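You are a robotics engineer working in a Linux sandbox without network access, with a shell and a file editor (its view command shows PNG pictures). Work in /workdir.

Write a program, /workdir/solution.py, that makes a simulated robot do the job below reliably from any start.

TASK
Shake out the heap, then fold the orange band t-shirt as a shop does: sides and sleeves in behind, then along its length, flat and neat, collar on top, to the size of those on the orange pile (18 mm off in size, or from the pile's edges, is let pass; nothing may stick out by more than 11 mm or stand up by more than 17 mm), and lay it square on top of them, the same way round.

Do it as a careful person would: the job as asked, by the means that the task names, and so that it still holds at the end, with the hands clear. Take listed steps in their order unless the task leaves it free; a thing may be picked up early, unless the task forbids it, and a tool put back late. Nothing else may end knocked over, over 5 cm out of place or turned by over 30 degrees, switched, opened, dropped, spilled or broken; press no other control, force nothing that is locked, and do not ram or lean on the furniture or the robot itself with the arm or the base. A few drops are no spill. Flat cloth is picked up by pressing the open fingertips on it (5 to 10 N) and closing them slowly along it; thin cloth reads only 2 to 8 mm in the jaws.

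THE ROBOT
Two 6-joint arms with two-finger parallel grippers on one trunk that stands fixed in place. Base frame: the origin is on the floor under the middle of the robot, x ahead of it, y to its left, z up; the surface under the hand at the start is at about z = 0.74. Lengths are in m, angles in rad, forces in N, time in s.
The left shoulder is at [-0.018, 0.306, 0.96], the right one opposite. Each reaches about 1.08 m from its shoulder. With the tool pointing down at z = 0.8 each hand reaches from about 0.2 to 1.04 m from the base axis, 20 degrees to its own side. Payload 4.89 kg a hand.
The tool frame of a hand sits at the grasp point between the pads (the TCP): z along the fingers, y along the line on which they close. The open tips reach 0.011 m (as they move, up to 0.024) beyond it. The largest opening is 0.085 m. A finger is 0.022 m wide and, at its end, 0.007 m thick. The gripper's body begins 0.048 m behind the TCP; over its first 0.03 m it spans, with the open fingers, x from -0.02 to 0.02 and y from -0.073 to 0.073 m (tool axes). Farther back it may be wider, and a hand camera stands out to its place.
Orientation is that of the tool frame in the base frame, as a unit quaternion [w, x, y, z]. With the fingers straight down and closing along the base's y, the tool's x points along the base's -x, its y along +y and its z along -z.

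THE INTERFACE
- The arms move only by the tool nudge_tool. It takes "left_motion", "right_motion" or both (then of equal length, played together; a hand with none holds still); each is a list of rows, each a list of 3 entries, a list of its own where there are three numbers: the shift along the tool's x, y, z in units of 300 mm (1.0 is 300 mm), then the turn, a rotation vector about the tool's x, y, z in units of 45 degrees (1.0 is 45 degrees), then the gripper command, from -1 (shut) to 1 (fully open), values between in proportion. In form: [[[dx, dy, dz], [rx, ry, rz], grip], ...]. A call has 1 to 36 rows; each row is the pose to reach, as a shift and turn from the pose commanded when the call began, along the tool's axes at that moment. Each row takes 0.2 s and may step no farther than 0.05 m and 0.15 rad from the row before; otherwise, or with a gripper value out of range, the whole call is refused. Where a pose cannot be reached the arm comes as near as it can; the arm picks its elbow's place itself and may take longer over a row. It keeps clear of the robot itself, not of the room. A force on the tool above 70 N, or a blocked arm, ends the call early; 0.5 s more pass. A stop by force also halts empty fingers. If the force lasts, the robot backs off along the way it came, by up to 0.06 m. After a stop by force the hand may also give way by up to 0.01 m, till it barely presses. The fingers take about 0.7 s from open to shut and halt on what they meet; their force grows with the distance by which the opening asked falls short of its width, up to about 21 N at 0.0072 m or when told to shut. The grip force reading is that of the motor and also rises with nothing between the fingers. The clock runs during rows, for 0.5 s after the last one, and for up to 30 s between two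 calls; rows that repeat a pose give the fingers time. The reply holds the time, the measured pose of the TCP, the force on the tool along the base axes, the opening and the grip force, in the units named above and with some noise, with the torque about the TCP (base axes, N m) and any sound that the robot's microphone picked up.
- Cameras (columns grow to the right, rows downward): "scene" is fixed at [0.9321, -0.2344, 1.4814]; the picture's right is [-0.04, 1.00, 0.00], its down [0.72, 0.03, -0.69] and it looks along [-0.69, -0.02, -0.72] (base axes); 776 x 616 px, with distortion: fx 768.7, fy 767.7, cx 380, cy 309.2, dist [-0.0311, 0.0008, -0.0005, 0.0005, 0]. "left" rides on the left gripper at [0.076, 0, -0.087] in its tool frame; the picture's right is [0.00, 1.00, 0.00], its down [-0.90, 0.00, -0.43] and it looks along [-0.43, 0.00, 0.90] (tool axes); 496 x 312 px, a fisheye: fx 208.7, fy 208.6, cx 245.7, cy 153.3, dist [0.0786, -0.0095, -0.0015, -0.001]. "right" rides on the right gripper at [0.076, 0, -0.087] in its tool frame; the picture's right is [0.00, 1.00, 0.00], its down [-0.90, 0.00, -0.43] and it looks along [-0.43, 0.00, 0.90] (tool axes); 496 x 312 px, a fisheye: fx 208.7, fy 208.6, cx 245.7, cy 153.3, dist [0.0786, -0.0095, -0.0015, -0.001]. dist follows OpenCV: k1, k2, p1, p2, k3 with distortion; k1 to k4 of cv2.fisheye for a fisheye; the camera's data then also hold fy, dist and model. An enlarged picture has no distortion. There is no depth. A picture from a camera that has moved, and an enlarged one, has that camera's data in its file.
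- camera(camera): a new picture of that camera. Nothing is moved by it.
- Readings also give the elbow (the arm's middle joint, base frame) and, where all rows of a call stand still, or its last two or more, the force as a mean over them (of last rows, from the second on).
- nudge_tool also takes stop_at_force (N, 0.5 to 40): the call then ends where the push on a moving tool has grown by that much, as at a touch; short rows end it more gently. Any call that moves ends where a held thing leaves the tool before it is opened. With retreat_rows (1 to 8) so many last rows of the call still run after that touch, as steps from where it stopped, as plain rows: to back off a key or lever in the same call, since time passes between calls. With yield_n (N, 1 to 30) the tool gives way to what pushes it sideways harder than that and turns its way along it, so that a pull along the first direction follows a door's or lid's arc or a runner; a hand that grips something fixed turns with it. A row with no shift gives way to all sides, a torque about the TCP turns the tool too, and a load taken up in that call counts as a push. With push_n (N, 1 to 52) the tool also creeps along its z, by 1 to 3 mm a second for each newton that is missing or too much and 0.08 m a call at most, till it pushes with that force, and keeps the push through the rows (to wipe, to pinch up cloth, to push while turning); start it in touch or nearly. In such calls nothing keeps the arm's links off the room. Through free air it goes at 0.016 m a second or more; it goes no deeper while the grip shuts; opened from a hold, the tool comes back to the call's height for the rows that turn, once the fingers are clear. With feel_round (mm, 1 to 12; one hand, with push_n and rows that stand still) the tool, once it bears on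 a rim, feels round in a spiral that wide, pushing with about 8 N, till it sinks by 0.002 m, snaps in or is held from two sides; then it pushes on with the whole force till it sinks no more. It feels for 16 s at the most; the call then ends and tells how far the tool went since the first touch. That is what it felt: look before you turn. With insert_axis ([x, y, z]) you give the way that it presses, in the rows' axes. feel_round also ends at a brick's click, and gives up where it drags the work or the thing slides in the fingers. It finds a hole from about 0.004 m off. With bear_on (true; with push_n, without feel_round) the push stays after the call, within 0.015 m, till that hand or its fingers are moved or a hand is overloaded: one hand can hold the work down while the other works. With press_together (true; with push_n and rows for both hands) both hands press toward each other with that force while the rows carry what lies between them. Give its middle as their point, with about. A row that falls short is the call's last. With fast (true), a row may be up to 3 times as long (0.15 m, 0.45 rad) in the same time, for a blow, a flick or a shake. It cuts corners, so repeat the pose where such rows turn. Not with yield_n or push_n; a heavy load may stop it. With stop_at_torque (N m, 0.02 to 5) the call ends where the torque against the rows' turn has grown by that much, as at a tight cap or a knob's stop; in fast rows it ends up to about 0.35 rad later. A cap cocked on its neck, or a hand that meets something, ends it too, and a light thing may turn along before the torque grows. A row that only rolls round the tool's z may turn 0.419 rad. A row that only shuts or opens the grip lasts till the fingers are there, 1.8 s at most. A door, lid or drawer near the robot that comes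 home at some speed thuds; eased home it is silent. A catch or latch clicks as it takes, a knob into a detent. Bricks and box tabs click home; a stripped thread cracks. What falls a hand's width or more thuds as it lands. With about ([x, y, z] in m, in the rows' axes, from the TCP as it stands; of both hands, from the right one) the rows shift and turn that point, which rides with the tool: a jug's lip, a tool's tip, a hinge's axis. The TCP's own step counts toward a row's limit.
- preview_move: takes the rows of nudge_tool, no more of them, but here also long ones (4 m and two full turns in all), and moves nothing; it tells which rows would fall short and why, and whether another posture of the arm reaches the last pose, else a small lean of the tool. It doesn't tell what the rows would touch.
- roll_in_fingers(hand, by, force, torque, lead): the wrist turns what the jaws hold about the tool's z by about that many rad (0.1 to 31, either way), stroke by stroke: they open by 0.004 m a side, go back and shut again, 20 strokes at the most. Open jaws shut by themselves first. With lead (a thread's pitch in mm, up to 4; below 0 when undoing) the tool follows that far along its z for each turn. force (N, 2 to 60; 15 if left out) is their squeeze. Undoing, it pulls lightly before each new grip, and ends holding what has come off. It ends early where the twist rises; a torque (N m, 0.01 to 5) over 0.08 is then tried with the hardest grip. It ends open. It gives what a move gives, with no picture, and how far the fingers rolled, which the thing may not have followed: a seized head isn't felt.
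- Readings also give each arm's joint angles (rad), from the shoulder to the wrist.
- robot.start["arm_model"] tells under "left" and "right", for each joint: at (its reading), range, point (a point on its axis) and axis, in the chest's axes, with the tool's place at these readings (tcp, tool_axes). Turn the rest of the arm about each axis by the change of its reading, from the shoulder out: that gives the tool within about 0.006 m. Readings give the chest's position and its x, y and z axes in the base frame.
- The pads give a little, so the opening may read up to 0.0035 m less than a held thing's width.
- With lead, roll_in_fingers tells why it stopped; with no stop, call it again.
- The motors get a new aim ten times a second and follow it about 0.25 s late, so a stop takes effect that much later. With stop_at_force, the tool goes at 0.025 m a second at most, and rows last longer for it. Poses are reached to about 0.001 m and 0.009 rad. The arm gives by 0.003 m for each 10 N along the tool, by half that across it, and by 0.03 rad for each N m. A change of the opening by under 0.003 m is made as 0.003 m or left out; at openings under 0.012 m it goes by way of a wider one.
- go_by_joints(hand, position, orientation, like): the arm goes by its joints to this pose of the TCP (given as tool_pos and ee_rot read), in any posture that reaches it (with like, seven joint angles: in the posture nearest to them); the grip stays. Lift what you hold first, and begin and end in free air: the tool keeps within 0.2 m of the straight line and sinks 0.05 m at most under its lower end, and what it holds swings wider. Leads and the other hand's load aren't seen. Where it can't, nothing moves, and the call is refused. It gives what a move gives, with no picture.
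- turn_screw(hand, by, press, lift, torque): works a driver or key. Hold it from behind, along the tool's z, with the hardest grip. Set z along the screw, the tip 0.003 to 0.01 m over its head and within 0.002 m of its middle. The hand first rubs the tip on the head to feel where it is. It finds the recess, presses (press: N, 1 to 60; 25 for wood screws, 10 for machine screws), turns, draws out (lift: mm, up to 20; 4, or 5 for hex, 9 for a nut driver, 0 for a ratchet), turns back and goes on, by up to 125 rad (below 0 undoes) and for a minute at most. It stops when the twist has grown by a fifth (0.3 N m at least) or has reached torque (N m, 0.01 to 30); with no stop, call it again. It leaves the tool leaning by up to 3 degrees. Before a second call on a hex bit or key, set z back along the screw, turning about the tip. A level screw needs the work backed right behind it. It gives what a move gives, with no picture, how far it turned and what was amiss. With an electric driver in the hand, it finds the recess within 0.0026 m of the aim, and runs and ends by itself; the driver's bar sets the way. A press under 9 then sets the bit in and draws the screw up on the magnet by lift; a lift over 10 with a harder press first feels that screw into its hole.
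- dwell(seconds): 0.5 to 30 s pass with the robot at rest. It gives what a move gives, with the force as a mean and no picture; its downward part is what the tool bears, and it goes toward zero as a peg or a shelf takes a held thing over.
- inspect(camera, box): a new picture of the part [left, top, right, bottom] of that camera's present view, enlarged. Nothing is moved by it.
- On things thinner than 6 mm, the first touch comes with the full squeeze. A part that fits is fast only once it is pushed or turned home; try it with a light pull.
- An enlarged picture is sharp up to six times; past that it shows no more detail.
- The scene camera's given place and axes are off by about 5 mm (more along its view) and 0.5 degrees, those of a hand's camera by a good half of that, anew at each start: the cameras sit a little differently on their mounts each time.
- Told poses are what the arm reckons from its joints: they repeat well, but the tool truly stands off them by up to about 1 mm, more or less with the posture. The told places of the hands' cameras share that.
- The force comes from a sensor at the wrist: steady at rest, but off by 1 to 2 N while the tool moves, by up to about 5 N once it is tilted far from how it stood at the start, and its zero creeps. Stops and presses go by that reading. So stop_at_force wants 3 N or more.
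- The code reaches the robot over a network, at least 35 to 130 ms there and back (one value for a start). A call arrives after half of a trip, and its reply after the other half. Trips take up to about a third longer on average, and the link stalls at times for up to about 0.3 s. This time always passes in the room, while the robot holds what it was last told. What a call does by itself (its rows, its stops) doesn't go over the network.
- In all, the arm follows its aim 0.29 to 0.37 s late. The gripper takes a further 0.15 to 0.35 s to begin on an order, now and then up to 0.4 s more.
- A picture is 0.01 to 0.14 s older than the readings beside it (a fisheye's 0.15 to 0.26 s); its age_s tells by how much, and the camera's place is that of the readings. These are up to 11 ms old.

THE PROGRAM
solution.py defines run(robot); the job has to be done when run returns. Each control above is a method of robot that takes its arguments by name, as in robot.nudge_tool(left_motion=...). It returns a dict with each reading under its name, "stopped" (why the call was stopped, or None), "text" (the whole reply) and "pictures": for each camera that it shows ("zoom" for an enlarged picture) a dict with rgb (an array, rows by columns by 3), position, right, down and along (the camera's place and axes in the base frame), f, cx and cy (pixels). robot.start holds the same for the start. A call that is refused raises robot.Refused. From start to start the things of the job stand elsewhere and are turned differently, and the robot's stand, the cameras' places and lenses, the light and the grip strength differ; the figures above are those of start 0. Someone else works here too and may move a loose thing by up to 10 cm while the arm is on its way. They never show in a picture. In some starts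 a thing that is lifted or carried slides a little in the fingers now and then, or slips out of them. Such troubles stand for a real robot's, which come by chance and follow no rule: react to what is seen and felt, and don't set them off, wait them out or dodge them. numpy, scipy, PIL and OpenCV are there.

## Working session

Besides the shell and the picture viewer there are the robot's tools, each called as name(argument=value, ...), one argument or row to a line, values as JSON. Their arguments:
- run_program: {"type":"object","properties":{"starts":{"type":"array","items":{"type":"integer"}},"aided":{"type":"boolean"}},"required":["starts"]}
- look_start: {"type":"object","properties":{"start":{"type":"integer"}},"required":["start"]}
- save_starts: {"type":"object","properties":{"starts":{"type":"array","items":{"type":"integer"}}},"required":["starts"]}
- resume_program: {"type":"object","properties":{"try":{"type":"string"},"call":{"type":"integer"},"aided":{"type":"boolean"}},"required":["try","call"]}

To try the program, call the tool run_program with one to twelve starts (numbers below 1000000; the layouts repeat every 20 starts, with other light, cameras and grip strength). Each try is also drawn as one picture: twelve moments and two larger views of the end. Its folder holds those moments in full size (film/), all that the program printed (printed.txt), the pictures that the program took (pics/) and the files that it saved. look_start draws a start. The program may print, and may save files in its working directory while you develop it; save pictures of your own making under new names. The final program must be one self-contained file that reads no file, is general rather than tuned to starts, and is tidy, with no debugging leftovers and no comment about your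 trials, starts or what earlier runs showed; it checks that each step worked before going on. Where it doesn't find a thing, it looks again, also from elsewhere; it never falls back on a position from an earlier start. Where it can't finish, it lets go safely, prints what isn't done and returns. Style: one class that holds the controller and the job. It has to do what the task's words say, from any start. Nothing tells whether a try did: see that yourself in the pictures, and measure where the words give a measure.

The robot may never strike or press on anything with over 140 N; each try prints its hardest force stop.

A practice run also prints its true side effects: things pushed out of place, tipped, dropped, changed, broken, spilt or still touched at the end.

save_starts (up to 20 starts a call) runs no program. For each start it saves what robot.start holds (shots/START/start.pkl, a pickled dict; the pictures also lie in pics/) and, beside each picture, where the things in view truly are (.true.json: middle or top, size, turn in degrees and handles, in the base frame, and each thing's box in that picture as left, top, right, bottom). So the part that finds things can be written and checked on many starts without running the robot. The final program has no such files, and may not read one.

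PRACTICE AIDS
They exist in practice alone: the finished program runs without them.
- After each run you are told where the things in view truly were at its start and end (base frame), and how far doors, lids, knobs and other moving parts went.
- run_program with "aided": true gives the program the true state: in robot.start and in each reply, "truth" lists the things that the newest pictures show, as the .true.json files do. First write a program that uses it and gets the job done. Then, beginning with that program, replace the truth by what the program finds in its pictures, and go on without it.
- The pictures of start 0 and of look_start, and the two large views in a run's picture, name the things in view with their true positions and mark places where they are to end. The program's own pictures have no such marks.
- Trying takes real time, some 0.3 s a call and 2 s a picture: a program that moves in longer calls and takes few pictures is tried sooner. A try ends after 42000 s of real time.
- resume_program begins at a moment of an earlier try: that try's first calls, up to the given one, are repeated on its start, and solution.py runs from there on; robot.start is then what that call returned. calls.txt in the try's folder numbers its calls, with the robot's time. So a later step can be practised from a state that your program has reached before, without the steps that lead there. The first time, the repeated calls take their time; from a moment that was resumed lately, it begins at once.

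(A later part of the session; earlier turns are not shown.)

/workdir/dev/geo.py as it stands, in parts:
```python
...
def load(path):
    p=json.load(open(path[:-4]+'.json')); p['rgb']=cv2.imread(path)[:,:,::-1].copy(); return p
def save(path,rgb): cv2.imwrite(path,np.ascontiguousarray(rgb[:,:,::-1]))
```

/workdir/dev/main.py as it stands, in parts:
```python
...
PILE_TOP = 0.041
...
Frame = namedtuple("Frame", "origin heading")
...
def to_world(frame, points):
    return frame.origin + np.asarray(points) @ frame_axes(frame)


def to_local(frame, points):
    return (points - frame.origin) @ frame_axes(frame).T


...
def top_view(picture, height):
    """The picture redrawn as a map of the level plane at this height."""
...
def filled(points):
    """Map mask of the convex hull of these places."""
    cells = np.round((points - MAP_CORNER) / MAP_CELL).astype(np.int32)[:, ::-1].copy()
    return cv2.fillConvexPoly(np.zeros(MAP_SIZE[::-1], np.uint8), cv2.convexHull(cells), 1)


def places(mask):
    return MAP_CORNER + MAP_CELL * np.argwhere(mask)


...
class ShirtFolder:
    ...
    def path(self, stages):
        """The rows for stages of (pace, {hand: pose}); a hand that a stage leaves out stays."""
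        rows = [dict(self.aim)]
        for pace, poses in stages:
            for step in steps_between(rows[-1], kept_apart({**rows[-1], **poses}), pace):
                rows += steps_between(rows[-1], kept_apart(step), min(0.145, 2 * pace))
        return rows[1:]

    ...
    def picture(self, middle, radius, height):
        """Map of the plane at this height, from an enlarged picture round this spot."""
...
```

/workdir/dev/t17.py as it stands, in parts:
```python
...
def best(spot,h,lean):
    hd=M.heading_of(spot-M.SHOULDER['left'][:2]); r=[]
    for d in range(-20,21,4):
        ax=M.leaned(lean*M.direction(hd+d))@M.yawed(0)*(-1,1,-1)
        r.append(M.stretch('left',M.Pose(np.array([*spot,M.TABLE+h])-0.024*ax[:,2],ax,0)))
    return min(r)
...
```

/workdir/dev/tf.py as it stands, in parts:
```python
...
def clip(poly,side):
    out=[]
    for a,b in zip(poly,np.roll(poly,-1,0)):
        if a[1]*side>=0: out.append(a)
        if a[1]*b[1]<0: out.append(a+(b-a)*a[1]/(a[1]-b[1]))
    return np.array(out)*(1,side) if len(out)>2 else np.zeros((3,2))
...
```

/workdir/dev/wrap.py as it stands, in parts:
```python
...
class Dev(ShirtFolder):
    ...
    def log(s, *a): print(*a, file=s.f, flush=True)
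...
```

View /workdir/dev/o.png

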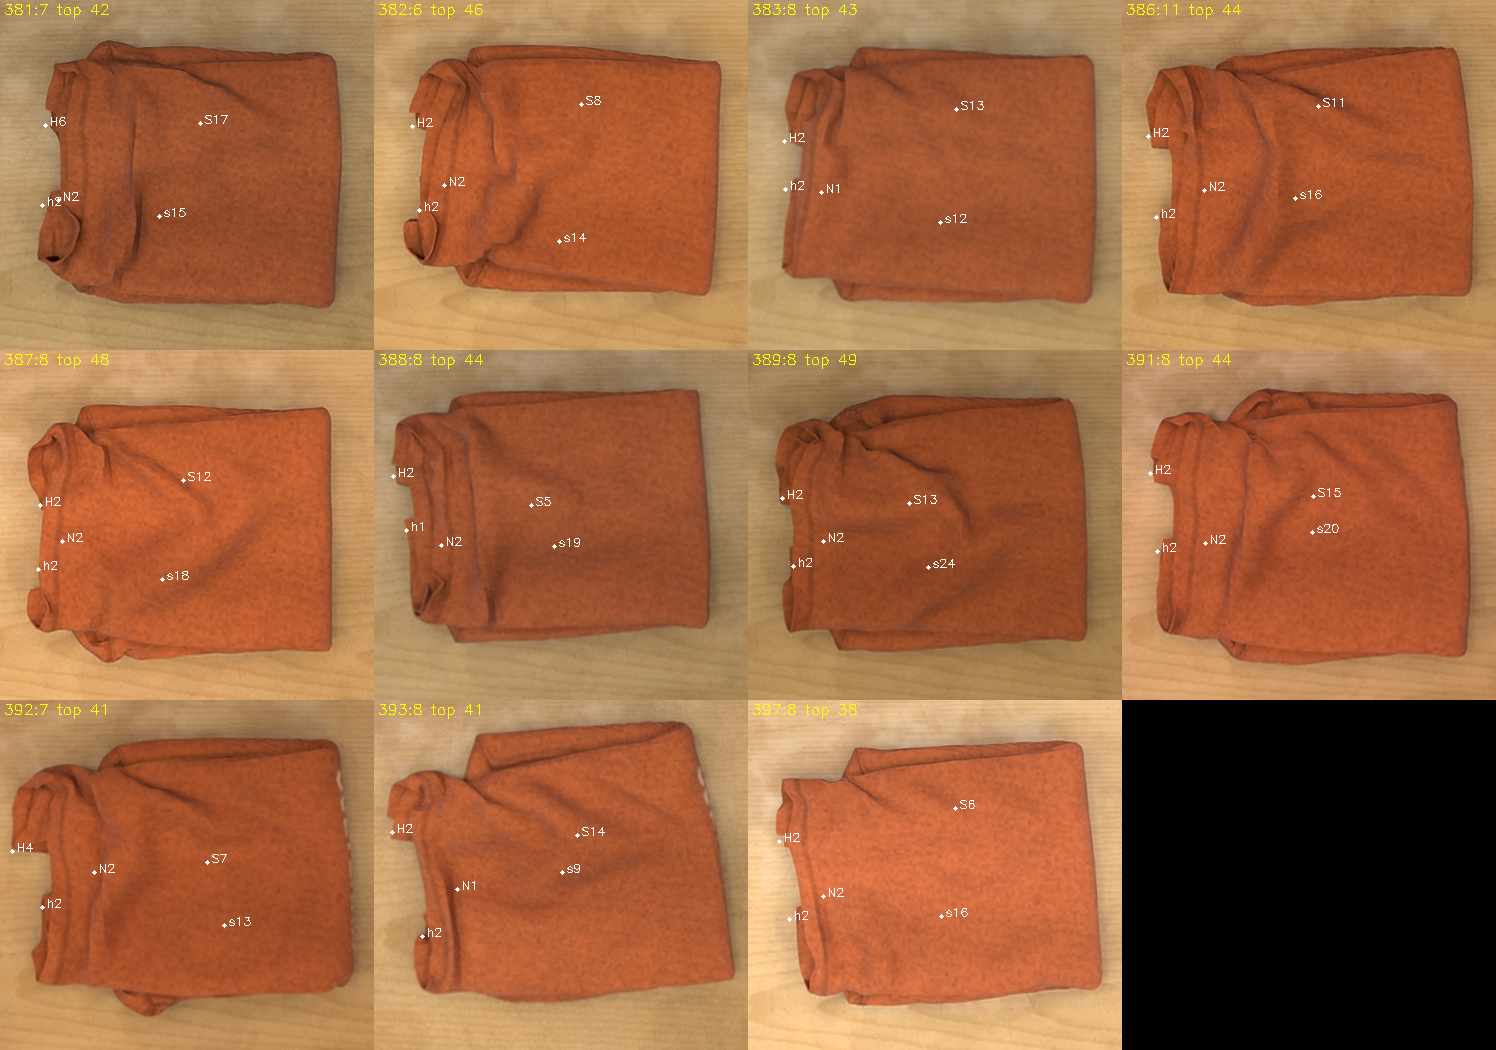

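```bash
cd /workdir && for d in runs/015_start*; do echo "$d $(head -1 $d/log.txt | cut -c1-260)"; grep -h '    HELD\|    laid\|    end' $d/log.txt | sed 's/ pile.*//' | sed 's/\[\[.*\]\] top/ top/' | cut -c1-200; done; python3 dev/t20.py 015 | sed 's/far.*HhN \[/HhN [/' | cut -c1-170; diff <(sed -n '/def stack/,/def smooth/p' dev/main_015.py) <(sed -n '/def stack/,/def smooth/p' dev/main.py) | head -70
```

```text
runs/015_start360 cfg {'HEM_GRIPS': {'left': (45, 0.021, 0.021, 0), 'right': (45, 0.021, 0.021, 0)}, 'HEM_TWIST': 0, 'HEM_LEANS': {'left': (30, 40, 30), 'right': (15, 15, 15)}, 'EDGE_GRIPS': {'left': (75, 0.02, 0.032, 25), 'right': (90, 0.025, 0.032, 6)}, 'ACROSS': False, 'NAME
    HELD  top 311 HhN [[100,121,48],[-58,143,87],[-2,163,43]]
    HELD  top 42 HhN [[97,86,3],[-74,65,5],[-16,132,-12]]
runs/015_start362 cfg {'HEM_GRIPS': {'left': (90, 0.032, 0.03, 0), 'right': (90, 0.032, 0.03, 0)}, 'HEM_TWIST': 22, 'EDGE_GRIPS': {'left': (70, 0.03, 0.032, 25), 'right': (90, 0.04, 0.032, 6)}, 'ACROSS': False, 'NAME': 'Eb-'}
    HELD  top 278 HhN [[57,107,44],[-44,108,34],[12,145,16]]
    HELD  top 42 HhN [[60,83,8],[-54,92,6],[-1,132,-10]]
runs/015_start363 cfg {'HEM_GRIPS': {'left': (90, 0.04, 0.04, 0), 'right': (90, 0.04, 0.04, 0)}, 'HEM_TWIST': 24, 'EDGE_GRIPS': {'left': (90, 0.025, 0.032, 25), 'right': (90, 0.04, 0.032, 6)}, 'ACROSS': True, 'NAME': 'Fa+'}
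    HELD  top 278 HhN [[68,123,24],[-87,118,56],[11,145,17]]
    HELD  top 41 HhN [[89,110,8],[-94,76,4],[20,130,-10]]
runs/015_start366 cfg {'HEM_GRIPS': {'left': (90, 0.032, 0.03, 0), 'right': (90, 0.032, 0.03, 0)}, 'HEM_TWIST': 22, 'EDGE_GRIPS': {'left': (90, 0.025, 0.032, 25), 'right': (90, 0.04, 0.032, 6)}, 'ACROSS': False, 'NAME': 'Ea-'}
    HELD  top 314 HhN [[85,115,29],[-48,151,94],[33,163,50]]
    HELD  top 42 HhN [[95,94,5],[-65,75,5],[21,128,-8]]
runs/015_start368 cfg {'HEM_GRIPS': {'left': (90, 0.03, 0.03, 20), 'right': (90, 0.03, 0.03, 0)}, 'HEM_TWIST': 0, 'EDGE_GRIPS': {'left': (70, 0.03, 0.032, 25), 'right': (90, 0.04, 0.032, 6)}, 'ACROSS': True, 'NAME': 'Sb+'}
    HELD  top 311 HhN [[62,131,33],[-44,142,86],[23,167,40]]
    HELD  top 45 HhN [[71,92,14],[-52,71,4],[11,132,-7]]
runs/015_start369 cfg {'HEM_GRIPS': {'left': (62, 0.016, 0.026, 0), 'right': (62, 0.016, 0.026, 0)}, 'HEM_TWIST': 22, 'EDGE_GRIPS': {'left': (90, 0.035, 0.032, 35), 'right': (90, 0.025, 0.032, 6)}, 'ACROSS': False, 'NAME': 'dc-'}
    HELD  top 314 HhN [[115,119,41],[-66,144,90],[-9,168,44]]
    HELD  top 39 HhN [[123,63,-39],[-85,61,4],[-19,132,-18]]
runs/015_start371 cfg {'HEM_GRIPS': {'left': (90, 0.04, 0.04, 0), 'right': (90, 0.04, 0.04, 0)}, 'HEM_TWIST': 24, 'EDGE_GRIPS': {'left': (70, 0.03, 0.032, 25), 'right': (90, 0.04, 0.032, 6)}, 'ACROSS': False, 'NAME': 'Fb-'}
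runs/015_start372 cfg {'HEM_GRIPS': {'left': (45, 0.021, 0.021, 0), 'right': (45, 0.021, 0.021, 0)}, 'HEM_TWIST': 0, 'HEM_LEANS': {'left': (30, 40, 30), 'right': (15, 15, 15)}, 'EDGE_GRIPS': {'left': (60, 0.04, 0.032, 20), 'right': (90, 0.04, 0.032, 6)}, 'ACROSS': True, 'NAME':
runs/015_start373 cfg {'HEM_GRIPS': {'left': (45, 0.021, 0.021, 0), 'right': (45, 0.021, 0.021, 0)}, 'HEM_TWIST': 0, 'HEM_LEANS': {'left': (30, 40, 30), 'right': (15, 15, 15)}, 'EDGE_GRIPS': {'left': (90, 0.035, 0.032, 35), 'right': (90, 0.025, 0.032, 6)}, 'ACROSS': False, 'NAM
    HELD  top 280 HhN [[82,123,56],[-69,99,83],[0,139,18]]
    HELD  top 43 HhN [[88,80,6],[-71,32,15],[-14,130,-11]]
runs/015_start374 cfg {'HEM_GRIPS': {'left': (90, 0.032, 0.03, 0), 'right': (90, 0.032, 0.03, 0)}, 'HEM_TWIST': 22, 'EDGE_GRIPS': {'left': (75, 0.02, 0.032, 25), 'right': (90, 0.025, 0.032, 6)}, 'ACROSS': True, 'NAME': 'Ee+'}
    HELD  top 305 HhN [[85,124,40],[-51,140,68],[-2,160,47]]
    HELD  top 43 HhN [[85,90,2],[-67,92,2],[-16,124,-1]]
runs/015_start377 cfg {'HEM_GRIPS': {'left': (90, 0.03, 0.03, 20), 'right': (90, 0.03, 0.03, 0)}, 'HEM_TWIST': 0, 'EDGE_GRIPS': {'left': (90, 0.025, 0.032, 25), 'right': (90, 0.04, 0.032, 6)}, 'ACROSS': False, 'NAME': 'Sa-'}
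    HELD  top 310 HhN [[91,126,78],[-37,144,85],[12,161,47]]
    HELD  top 36 HhN [[93,63,9],[-51,76,4],[-5,132,-18]]
runs/015_start378 cfg {'HEM_GRIPS': {'left': (62, 0.016, 0.026, 0), 'right': (62, 0.016, 0.026, 0)}, 'HEM_TWIST': 22, 'EDGE_GRIPS': {'left': (60, 0.04, 0.032, 20), 'right': (90, 0.04, 0.032, 6)}, 'ACROSS': False, 'NAME': 'dd-'}
    HELD  top 278 HhN [[87,120,53],[-78,121,36],[-11,142,22]]
    HELD  top 41 HhN [[145,72,-28],[-78,86,9],[-11,126,-6]]
360 strip h -1.1 L483 HhN [-29, 34, 9] | packet h -2.8 [217, 241] fold [5, 0, -1] HhN u[-51, 44, 11] v[225, 216, 238] Nmove [5, -131]
362 strip h  0.7 L487 HhN [-31, 38, -3] | packet h  1.0 [215, 240] fold [5, 0, 3] HhN u[-49, 30, 0] v[235, 228, 240] Nmove [9, -134]
363 strip h  1.6 L492 HhN [-44, 36, -11] | packet h -3.4 [223, 249] fold [12, 0, -2] HhN u[-32, 52, -4] v[237, 217, 244] Nmove [-10, -133]
366 strip h  3.8 L491 HhN [-40, 48, -3] | packet h  2.2 [217, 242] fold [4, 0, 1] HhN u[-33, 56, -8] v[243, 225, 236] Nmove [-15, -132]
368 strip h  2.5 L489 HhN [-28, 49, -4] | packet h  7.8 [219, 241] fold [7, 0, 0] HhN u[-32, 54, -11] v[237, 222, 241] Nmove [-15, -102]
369 strip h  0.7 L488 HhN [-42, 47, 2] | packet h  0.1 [242, 246] fold [6, 0, 0] HhN u[-74, 51, 20] v[230, 223, 244] Nmove [22, -132]
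371 strip h  1.4 L491 HhN [-32, 34, -1]
372 strip h  2.8 L470 HhN [-24, 52, 29] | packet h 22.1 [252, 284] fold [-20, 0, 24] HhN u[-77, 14, -9] v[183, 213, 215] Nmove [4, -117]
373 strip h -0.2 L488 HhN [-36, 53, -3] | packet h -2.3 [225, 249] fold [5, 0, -1] HhN u[-54, 53, 1] v[220, 184, 245] Nmove [-1, -128]
374 strip h -2.9 L485 HhN [-33, 43, 12] | packet h -3.2 [212, 238] fold [6, 0, 2] HhN u[-42, 39, 15] v[235, 232, 238] Nmove [5, -135]
377 strip h -1.6 L484 HhN [-40, 54, 14] | packet h  0.1 [228, 248] fold [-2, 0, 8] HhN u[-51, 43, 6] v[214, 225, 245] Nmove [1, -129]
378 strip h -9.3 L608 HhN [-44, 58, 76] | packet h -2.3 [228, 246] fold [2, 0, 5] HhN u[-86, 74, 20] v[231, 227, 243] Nmove [0, -133]
6c6,11
<         grabs = self.corner_grabs(frame, self.EDGE_GRIPS, self.EDGE_STEP, spin)
---
> 
>         # At a far pile the left hand takes the fold nearer to its corner.
>         skew, inset, depth, lean = self.EDGE_GRIPS["left"]
>         too_far = max(0, length(to_world(self.pile, (size[0] / 2 - inset, -0.108)) - SHOULDER["left"][:2]) - LEFT_REACH)
>         grabs = self.corner_grabs(frame, {**self.EDGE_GRIPS, "left": (skew, inset - min(too_far, 0.012), depth, lean)}, 0.007, spin)
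>         fold = np.add(self.FOLD_AT, (np.clip(too_far - 0.012, 0, 0.01), 0))
8c13,14
<         held = self.pinch(grabs)
---
>         held = self.pinch(grabs, least=0.004)
>         self.carried = True
11c17
<         goal, drop, low = to_world(self.pile, (-u, v)), size[1] / 2 - v, PILE_TOP + 0.003
---
>         goal, drop, low = to_world(self.pile, fold + (-u, v + size[1] / 2)), size[1] / 2 - v, PILE_TOP + 0.003
```

```bash
cd /workdir && cat dev/hm.py; python3 dev/crop.py 016 lay_by_hem 6 0.3 0.28 0.004 0.0022; grep -h '  hem ' runs/016_start{383,388,397}/log.txt
```

```text
import sys,glob,pickle,cv2,numpy as np
sys.path.insert(0,'/workdir/dev')
import main as M
from geo import save
# hm.py run cols names... : height maps (pile frame for laid/pat)
def warp(p,F,h,half,cell):
    lens=np.array([[p["f"],0,p["cx"]],[0,p["f"],p["cy"]],[0,0,1]]); axes=np.array([p["right"],p["down"],p["along"]]); u,v=M.frame_axes(F)
    corner=np.array([*M.to_world(F,(half,half)),0.74+h])-p["position"]; plane=np.column_stack([(*(-cell*u),0),(*(-cell*v),0),corner]); n=int(2*half/cell)
    return cv2.warpPerspective(p["g"],lens@axes@plane,(n,n),flags=cv2.INTER_LINEAR|cv2.WARP_INVERSE_MAP)
def heights(pics,F,top=0.1,half=0.16,cell=0.001):
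    for p in pics:
        g=np.log(p['rgb'].astype('f4').sum(2)+30); g=cv2.GaussianBlur(g,(0,0),0.8)-cv2.GaussianBlur(g,(0,0),4); p['g']=g/np.sqrt(cv2.GaussianBlur(g*g,(0,0),4)+1e-5)
    hs=np.arange(-0.005,top,0.001); S=np.array([cv2.GaussianBlur(warp(pics[0],F,h,half,cell)*warp(pics[1],F,h,half,cell),(0,0),4) for h in hs])
    return hs[S.argmax(0)],S.max(0)
if __name__=='__main__':
  run,cols,names=sys.argv[1],int(sys.argv[2]),sys.argv[3].split(','); out=[]
  for d in sorted(glob.glob(f'/workdir/runs/{run}_start*')):
    if len(sys.argv)>4 and d[-3:] not in sys.argv[4:]: continue
    for n in names:
        try: D=pickle.load(open(f'{d}/s_{n}.pkl','rb'))
        except OSError: continue
        on=n not in('strip','packet','pressed'); t=D['pile']; F=M.Frame(np.array(t['centre'][:2]),t['yaw']+90) if on else M.Frame(np.array(D['c']),-90)
        H,S=heights(D['pics'],F,0.1 if on else 0.06); base=0.041*on
        im=cv2.applyColorMap(np.clip((H-base+0.005)/0.05*255,0,255).astype('u1'),cv2.COLORMAP_TURBO)[...,::-1].copy(); im[S<0.25]=0
        if on: cv2.rectangle(im,(160-107,160-122),(160+107,160+122),(255,255,255),1)
        c=H[70:250,75:245][S[70:250,75:245]>0.4]-base
        cv2.putText(im,f"{d[-3:]} {n} med {1000*np.median(c):.0f} p99 {1000*np.percentile(c,99.5):.0f} T {1000*(D['truth']['top_z']-0.74-base):.0f}",(3,14),0,0.45,(255,255,255),1); out.append(im)
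  out+=[out[0]*0]*(-len(out)%cols); save('/workdir/dev/o.png',np.vstack([np.hstack(out[i:i+cols]) for i in range(0,len(out),cols)]))
    hem [ 0.533 -0.19 ] 349 down [142.0, 116.0, 1000.0]
    hem [ 0.676 -0.011] 270 down [20.0, 40.0, 19.0]
    hem [ 0.66  -0.024] 268 UP [16.0, 30.0, 10.0]
    hem [ 0.684 -0.008] 267 down [22.0, 49.0, 25.0]
    hem [ 0.496 -0.179] 345 UP [121.0, 98.0, 17.0]
    hem [ 0.681 -0.013] 269 down [17.0, 68.0, 15.0]
    hem [ 0.669 -0.027] 270 down [11.0, 58.0, 12.0]
    hem [ 0.662 -0.022] 269 UP [12.0, 60.0, 11.0]
    hem [ 0.671 -0.017] 270 down [20.0, 37.0, 20.0]
    hem [ 0.546 -0.154] 343 down [155.0, 131.0, 1000.0]
    hem [ 0.66  -0.013] 271 down [15.0, 41.0, 13.0]
    hem [0.669 0.014] 270 UP [17.0, 74.0, 23.0]
    hem [ 0.652 -0.019] 271 down [17.0, 81.0, 20.0]
```

View /workdir/dev/o.png

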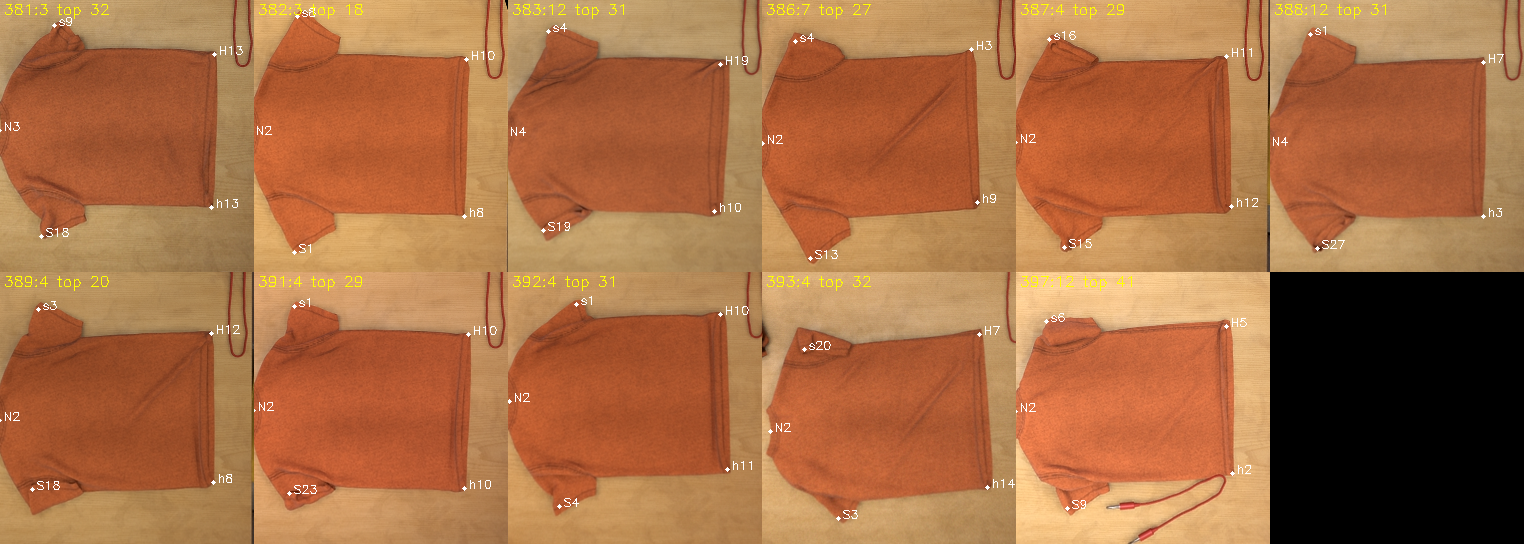

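```bash
cd /workdir && cat > dev/t24.py <<'EOF'
import sys,glob,pickle,time; sys.path.insert(0,'/workdir/dev')
from main import *
from geo import save
def relief(pictures, frame, size):
    """Places inside this box and their heights: those at which the grain in two pictures matches best."""
    def grain(picture):
        grey = np.log(picture["rgb"].sum(2, dtype=np.float32) + 30)
        fine = cv2.GaussianBlur(grey, (0, 0), 1.3) - cv2.GaussianBlur(grey, (0, 0), 5)
        return {**picture, "rgb": fine / np.sqrt(cv2.GaussianBlur(fine ** 2, (0, 0), 5) + 1e-5)}
    first, second = map(grain, pictures)
    inside = filled(to_world(frame, np.multiply([(1, 1), (1, -1), (-1, -1), (-1, 1)], size) / 2)) > 0
    heights = PILE_TOP + np.arange(-0.004, 0.07, 0.0015)
    match = np.array([cv2.GaussianBlur(top_view(first, h) * top_view(second, h), (0, 0), 3)[inside] for h in heights])
    sure = match.max(0) > 0.3
    return places(inside)[sure], heights[match.argmax(0)][sure], sure.mean()
out=[]
for d in sorted(glob.glob('/workdir/runs/01[456]_start*')):
  for f in sorted(glob.glob(d+'/s_*.pkl')):
    n=f.split('s_')[-1][:-4]
    if n in('strip','packet','pressed') or (d[-12:-9]!='016' and n not in('end','pat')): continue
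    D=pickle.load(open(f,'rb')); t=D['pile']; F=Frame(np.array(t['centre'][:2]),t['yaw']+90); t0=time.time()
    P,H,s=relief(D['pics'],F,(0.185,0.215)); L=to_local(F,P); top=np.percentile(H,99); i=H>=top
    print(d[-12:],n,f'sure {s:.2f} med {1000*(np.median(H)-PILE_TOP):.0f} rise {1000*(np.percentile(H,(95,99,99.7))-np.median(H))} T {1000*(D["truth"]["top_z"]-.781):.0f}',np.round(1000*np.median(L[i],0)),round(time.time()-t0,2))
    im=np.zeros((130,130),'f4'); c=np.round((0.13-L)/0.002).astype(int); im[c[:,1],c[:,0]]=H-np.median(H)+0.02; m=cv2.dilate(im,np.ones((2,2))); im=np.where(im>0,im,m)
    im=cv2.applyColorMap(np.clip(im/0.045*255,0,255).astype('u1'),cv2.COLORMAP_TURBO)[...,::-1]; im=cv2.resize(im,None,fx=1.5,fy=1.5,interpolation=0); cv2.putText(im,f'{d[-3:]} {n} {1000*(D["truth"]["top_z"]-.781):.0f}',(3,12),0,0.4,(255,255,255)); out.append(im)
cols=8; out+=[out[0]*0]*(-len(out)%cols); save('/workdir/dev/o.png',np.vstack([np.hstack(out[i:i+cols]) for i in range(0,len(out),cols)]))
EOF
python3 dev/t24.py
```

```text
015_start360 end sure 0.99 med 17 rise [ 9.  10.5 12. ] T 34 [54. -4.] 0.39
015_start362 end sure 0.99 med 23 rise [ 6.     9.    21.867] T 33 [-54.  51.] 0.38
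015_start363 end sure 0.97 med 23 rise [ 7.5 12.  27. ] T 32 [-87.  79.] 0.36
015_start366 end sure 0.95 med 23 rise [ 7.5  9.  25.5] T 33 [-41.  37.] 0.31
015_start368 end sure 0.97 med 22 rise [10.5 21.  45. ] T 37 [66.  1.] 0.34
015_start369 end sure 0.97 med 24 rise [ 7.5 13.5 43.5] T 39 [ 83. -71.] 0.35
015_start373 end sure 0.98 med 20 rise [ 9.  10.5 12. ] T 35 [-62.  -1.] 0.37
015_start374 end sure 0.99 med 18 rise [ 9.  12.  43.5] T 33 [-3. 39.] 0.35
015_start377 end sure 0.99 med 11 rise [10.5 16.5 48. ] T 34 [-79.  -1.] 0.4
015_start378 end sure 0.94 med 28 rise [13.5 18.  18. ] T 46 [ 70. -59.] 0.37
016_start381 end sure 0.98 med 17 rise [ 9.   9.  10.5] T 34 [74. 19.] 0.37
016_start382 end sure 0.96 med 23 rise [ 7.5 13.5 46.5] T 37 [57. 97.] 0.35
016_start383 end sure 0.98 med 26 rise [12.  13.5 13.5] T 39 [ 66. -53.] 0.38
016_start387 end sure 0.99 med 20 rise [ 6.      9.     22.2435] T 34 [-70.  77.] 0.35
016_start388 end sure 0.96 med 24 rise [ 7.5  9.  10.5] T 36 [ 47. -73.] 0.36
016_start389 end sure 0.98 med 28 rise [ 9. 12. 12.] T 42 [ 73. -70.] 0.38
016_start391 end sure 0.94 med 29 rise [31.5 36.  40.5] T 66 [46. 23.] 0.37
016_start392 end sure 0.98 med 32 rise [ 7.5  9.  12. ] T 33 [-52.  31.] 0.36
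016_start393 end sure 0.98 med 28 rise [ 6.  10.5 12. ] T 44 [43. 98.] 0.32
016_start397 end sure 0.95 med 22 rise [16.5 24.  37.5] T 51 [ 62. -33.] 0.37
```

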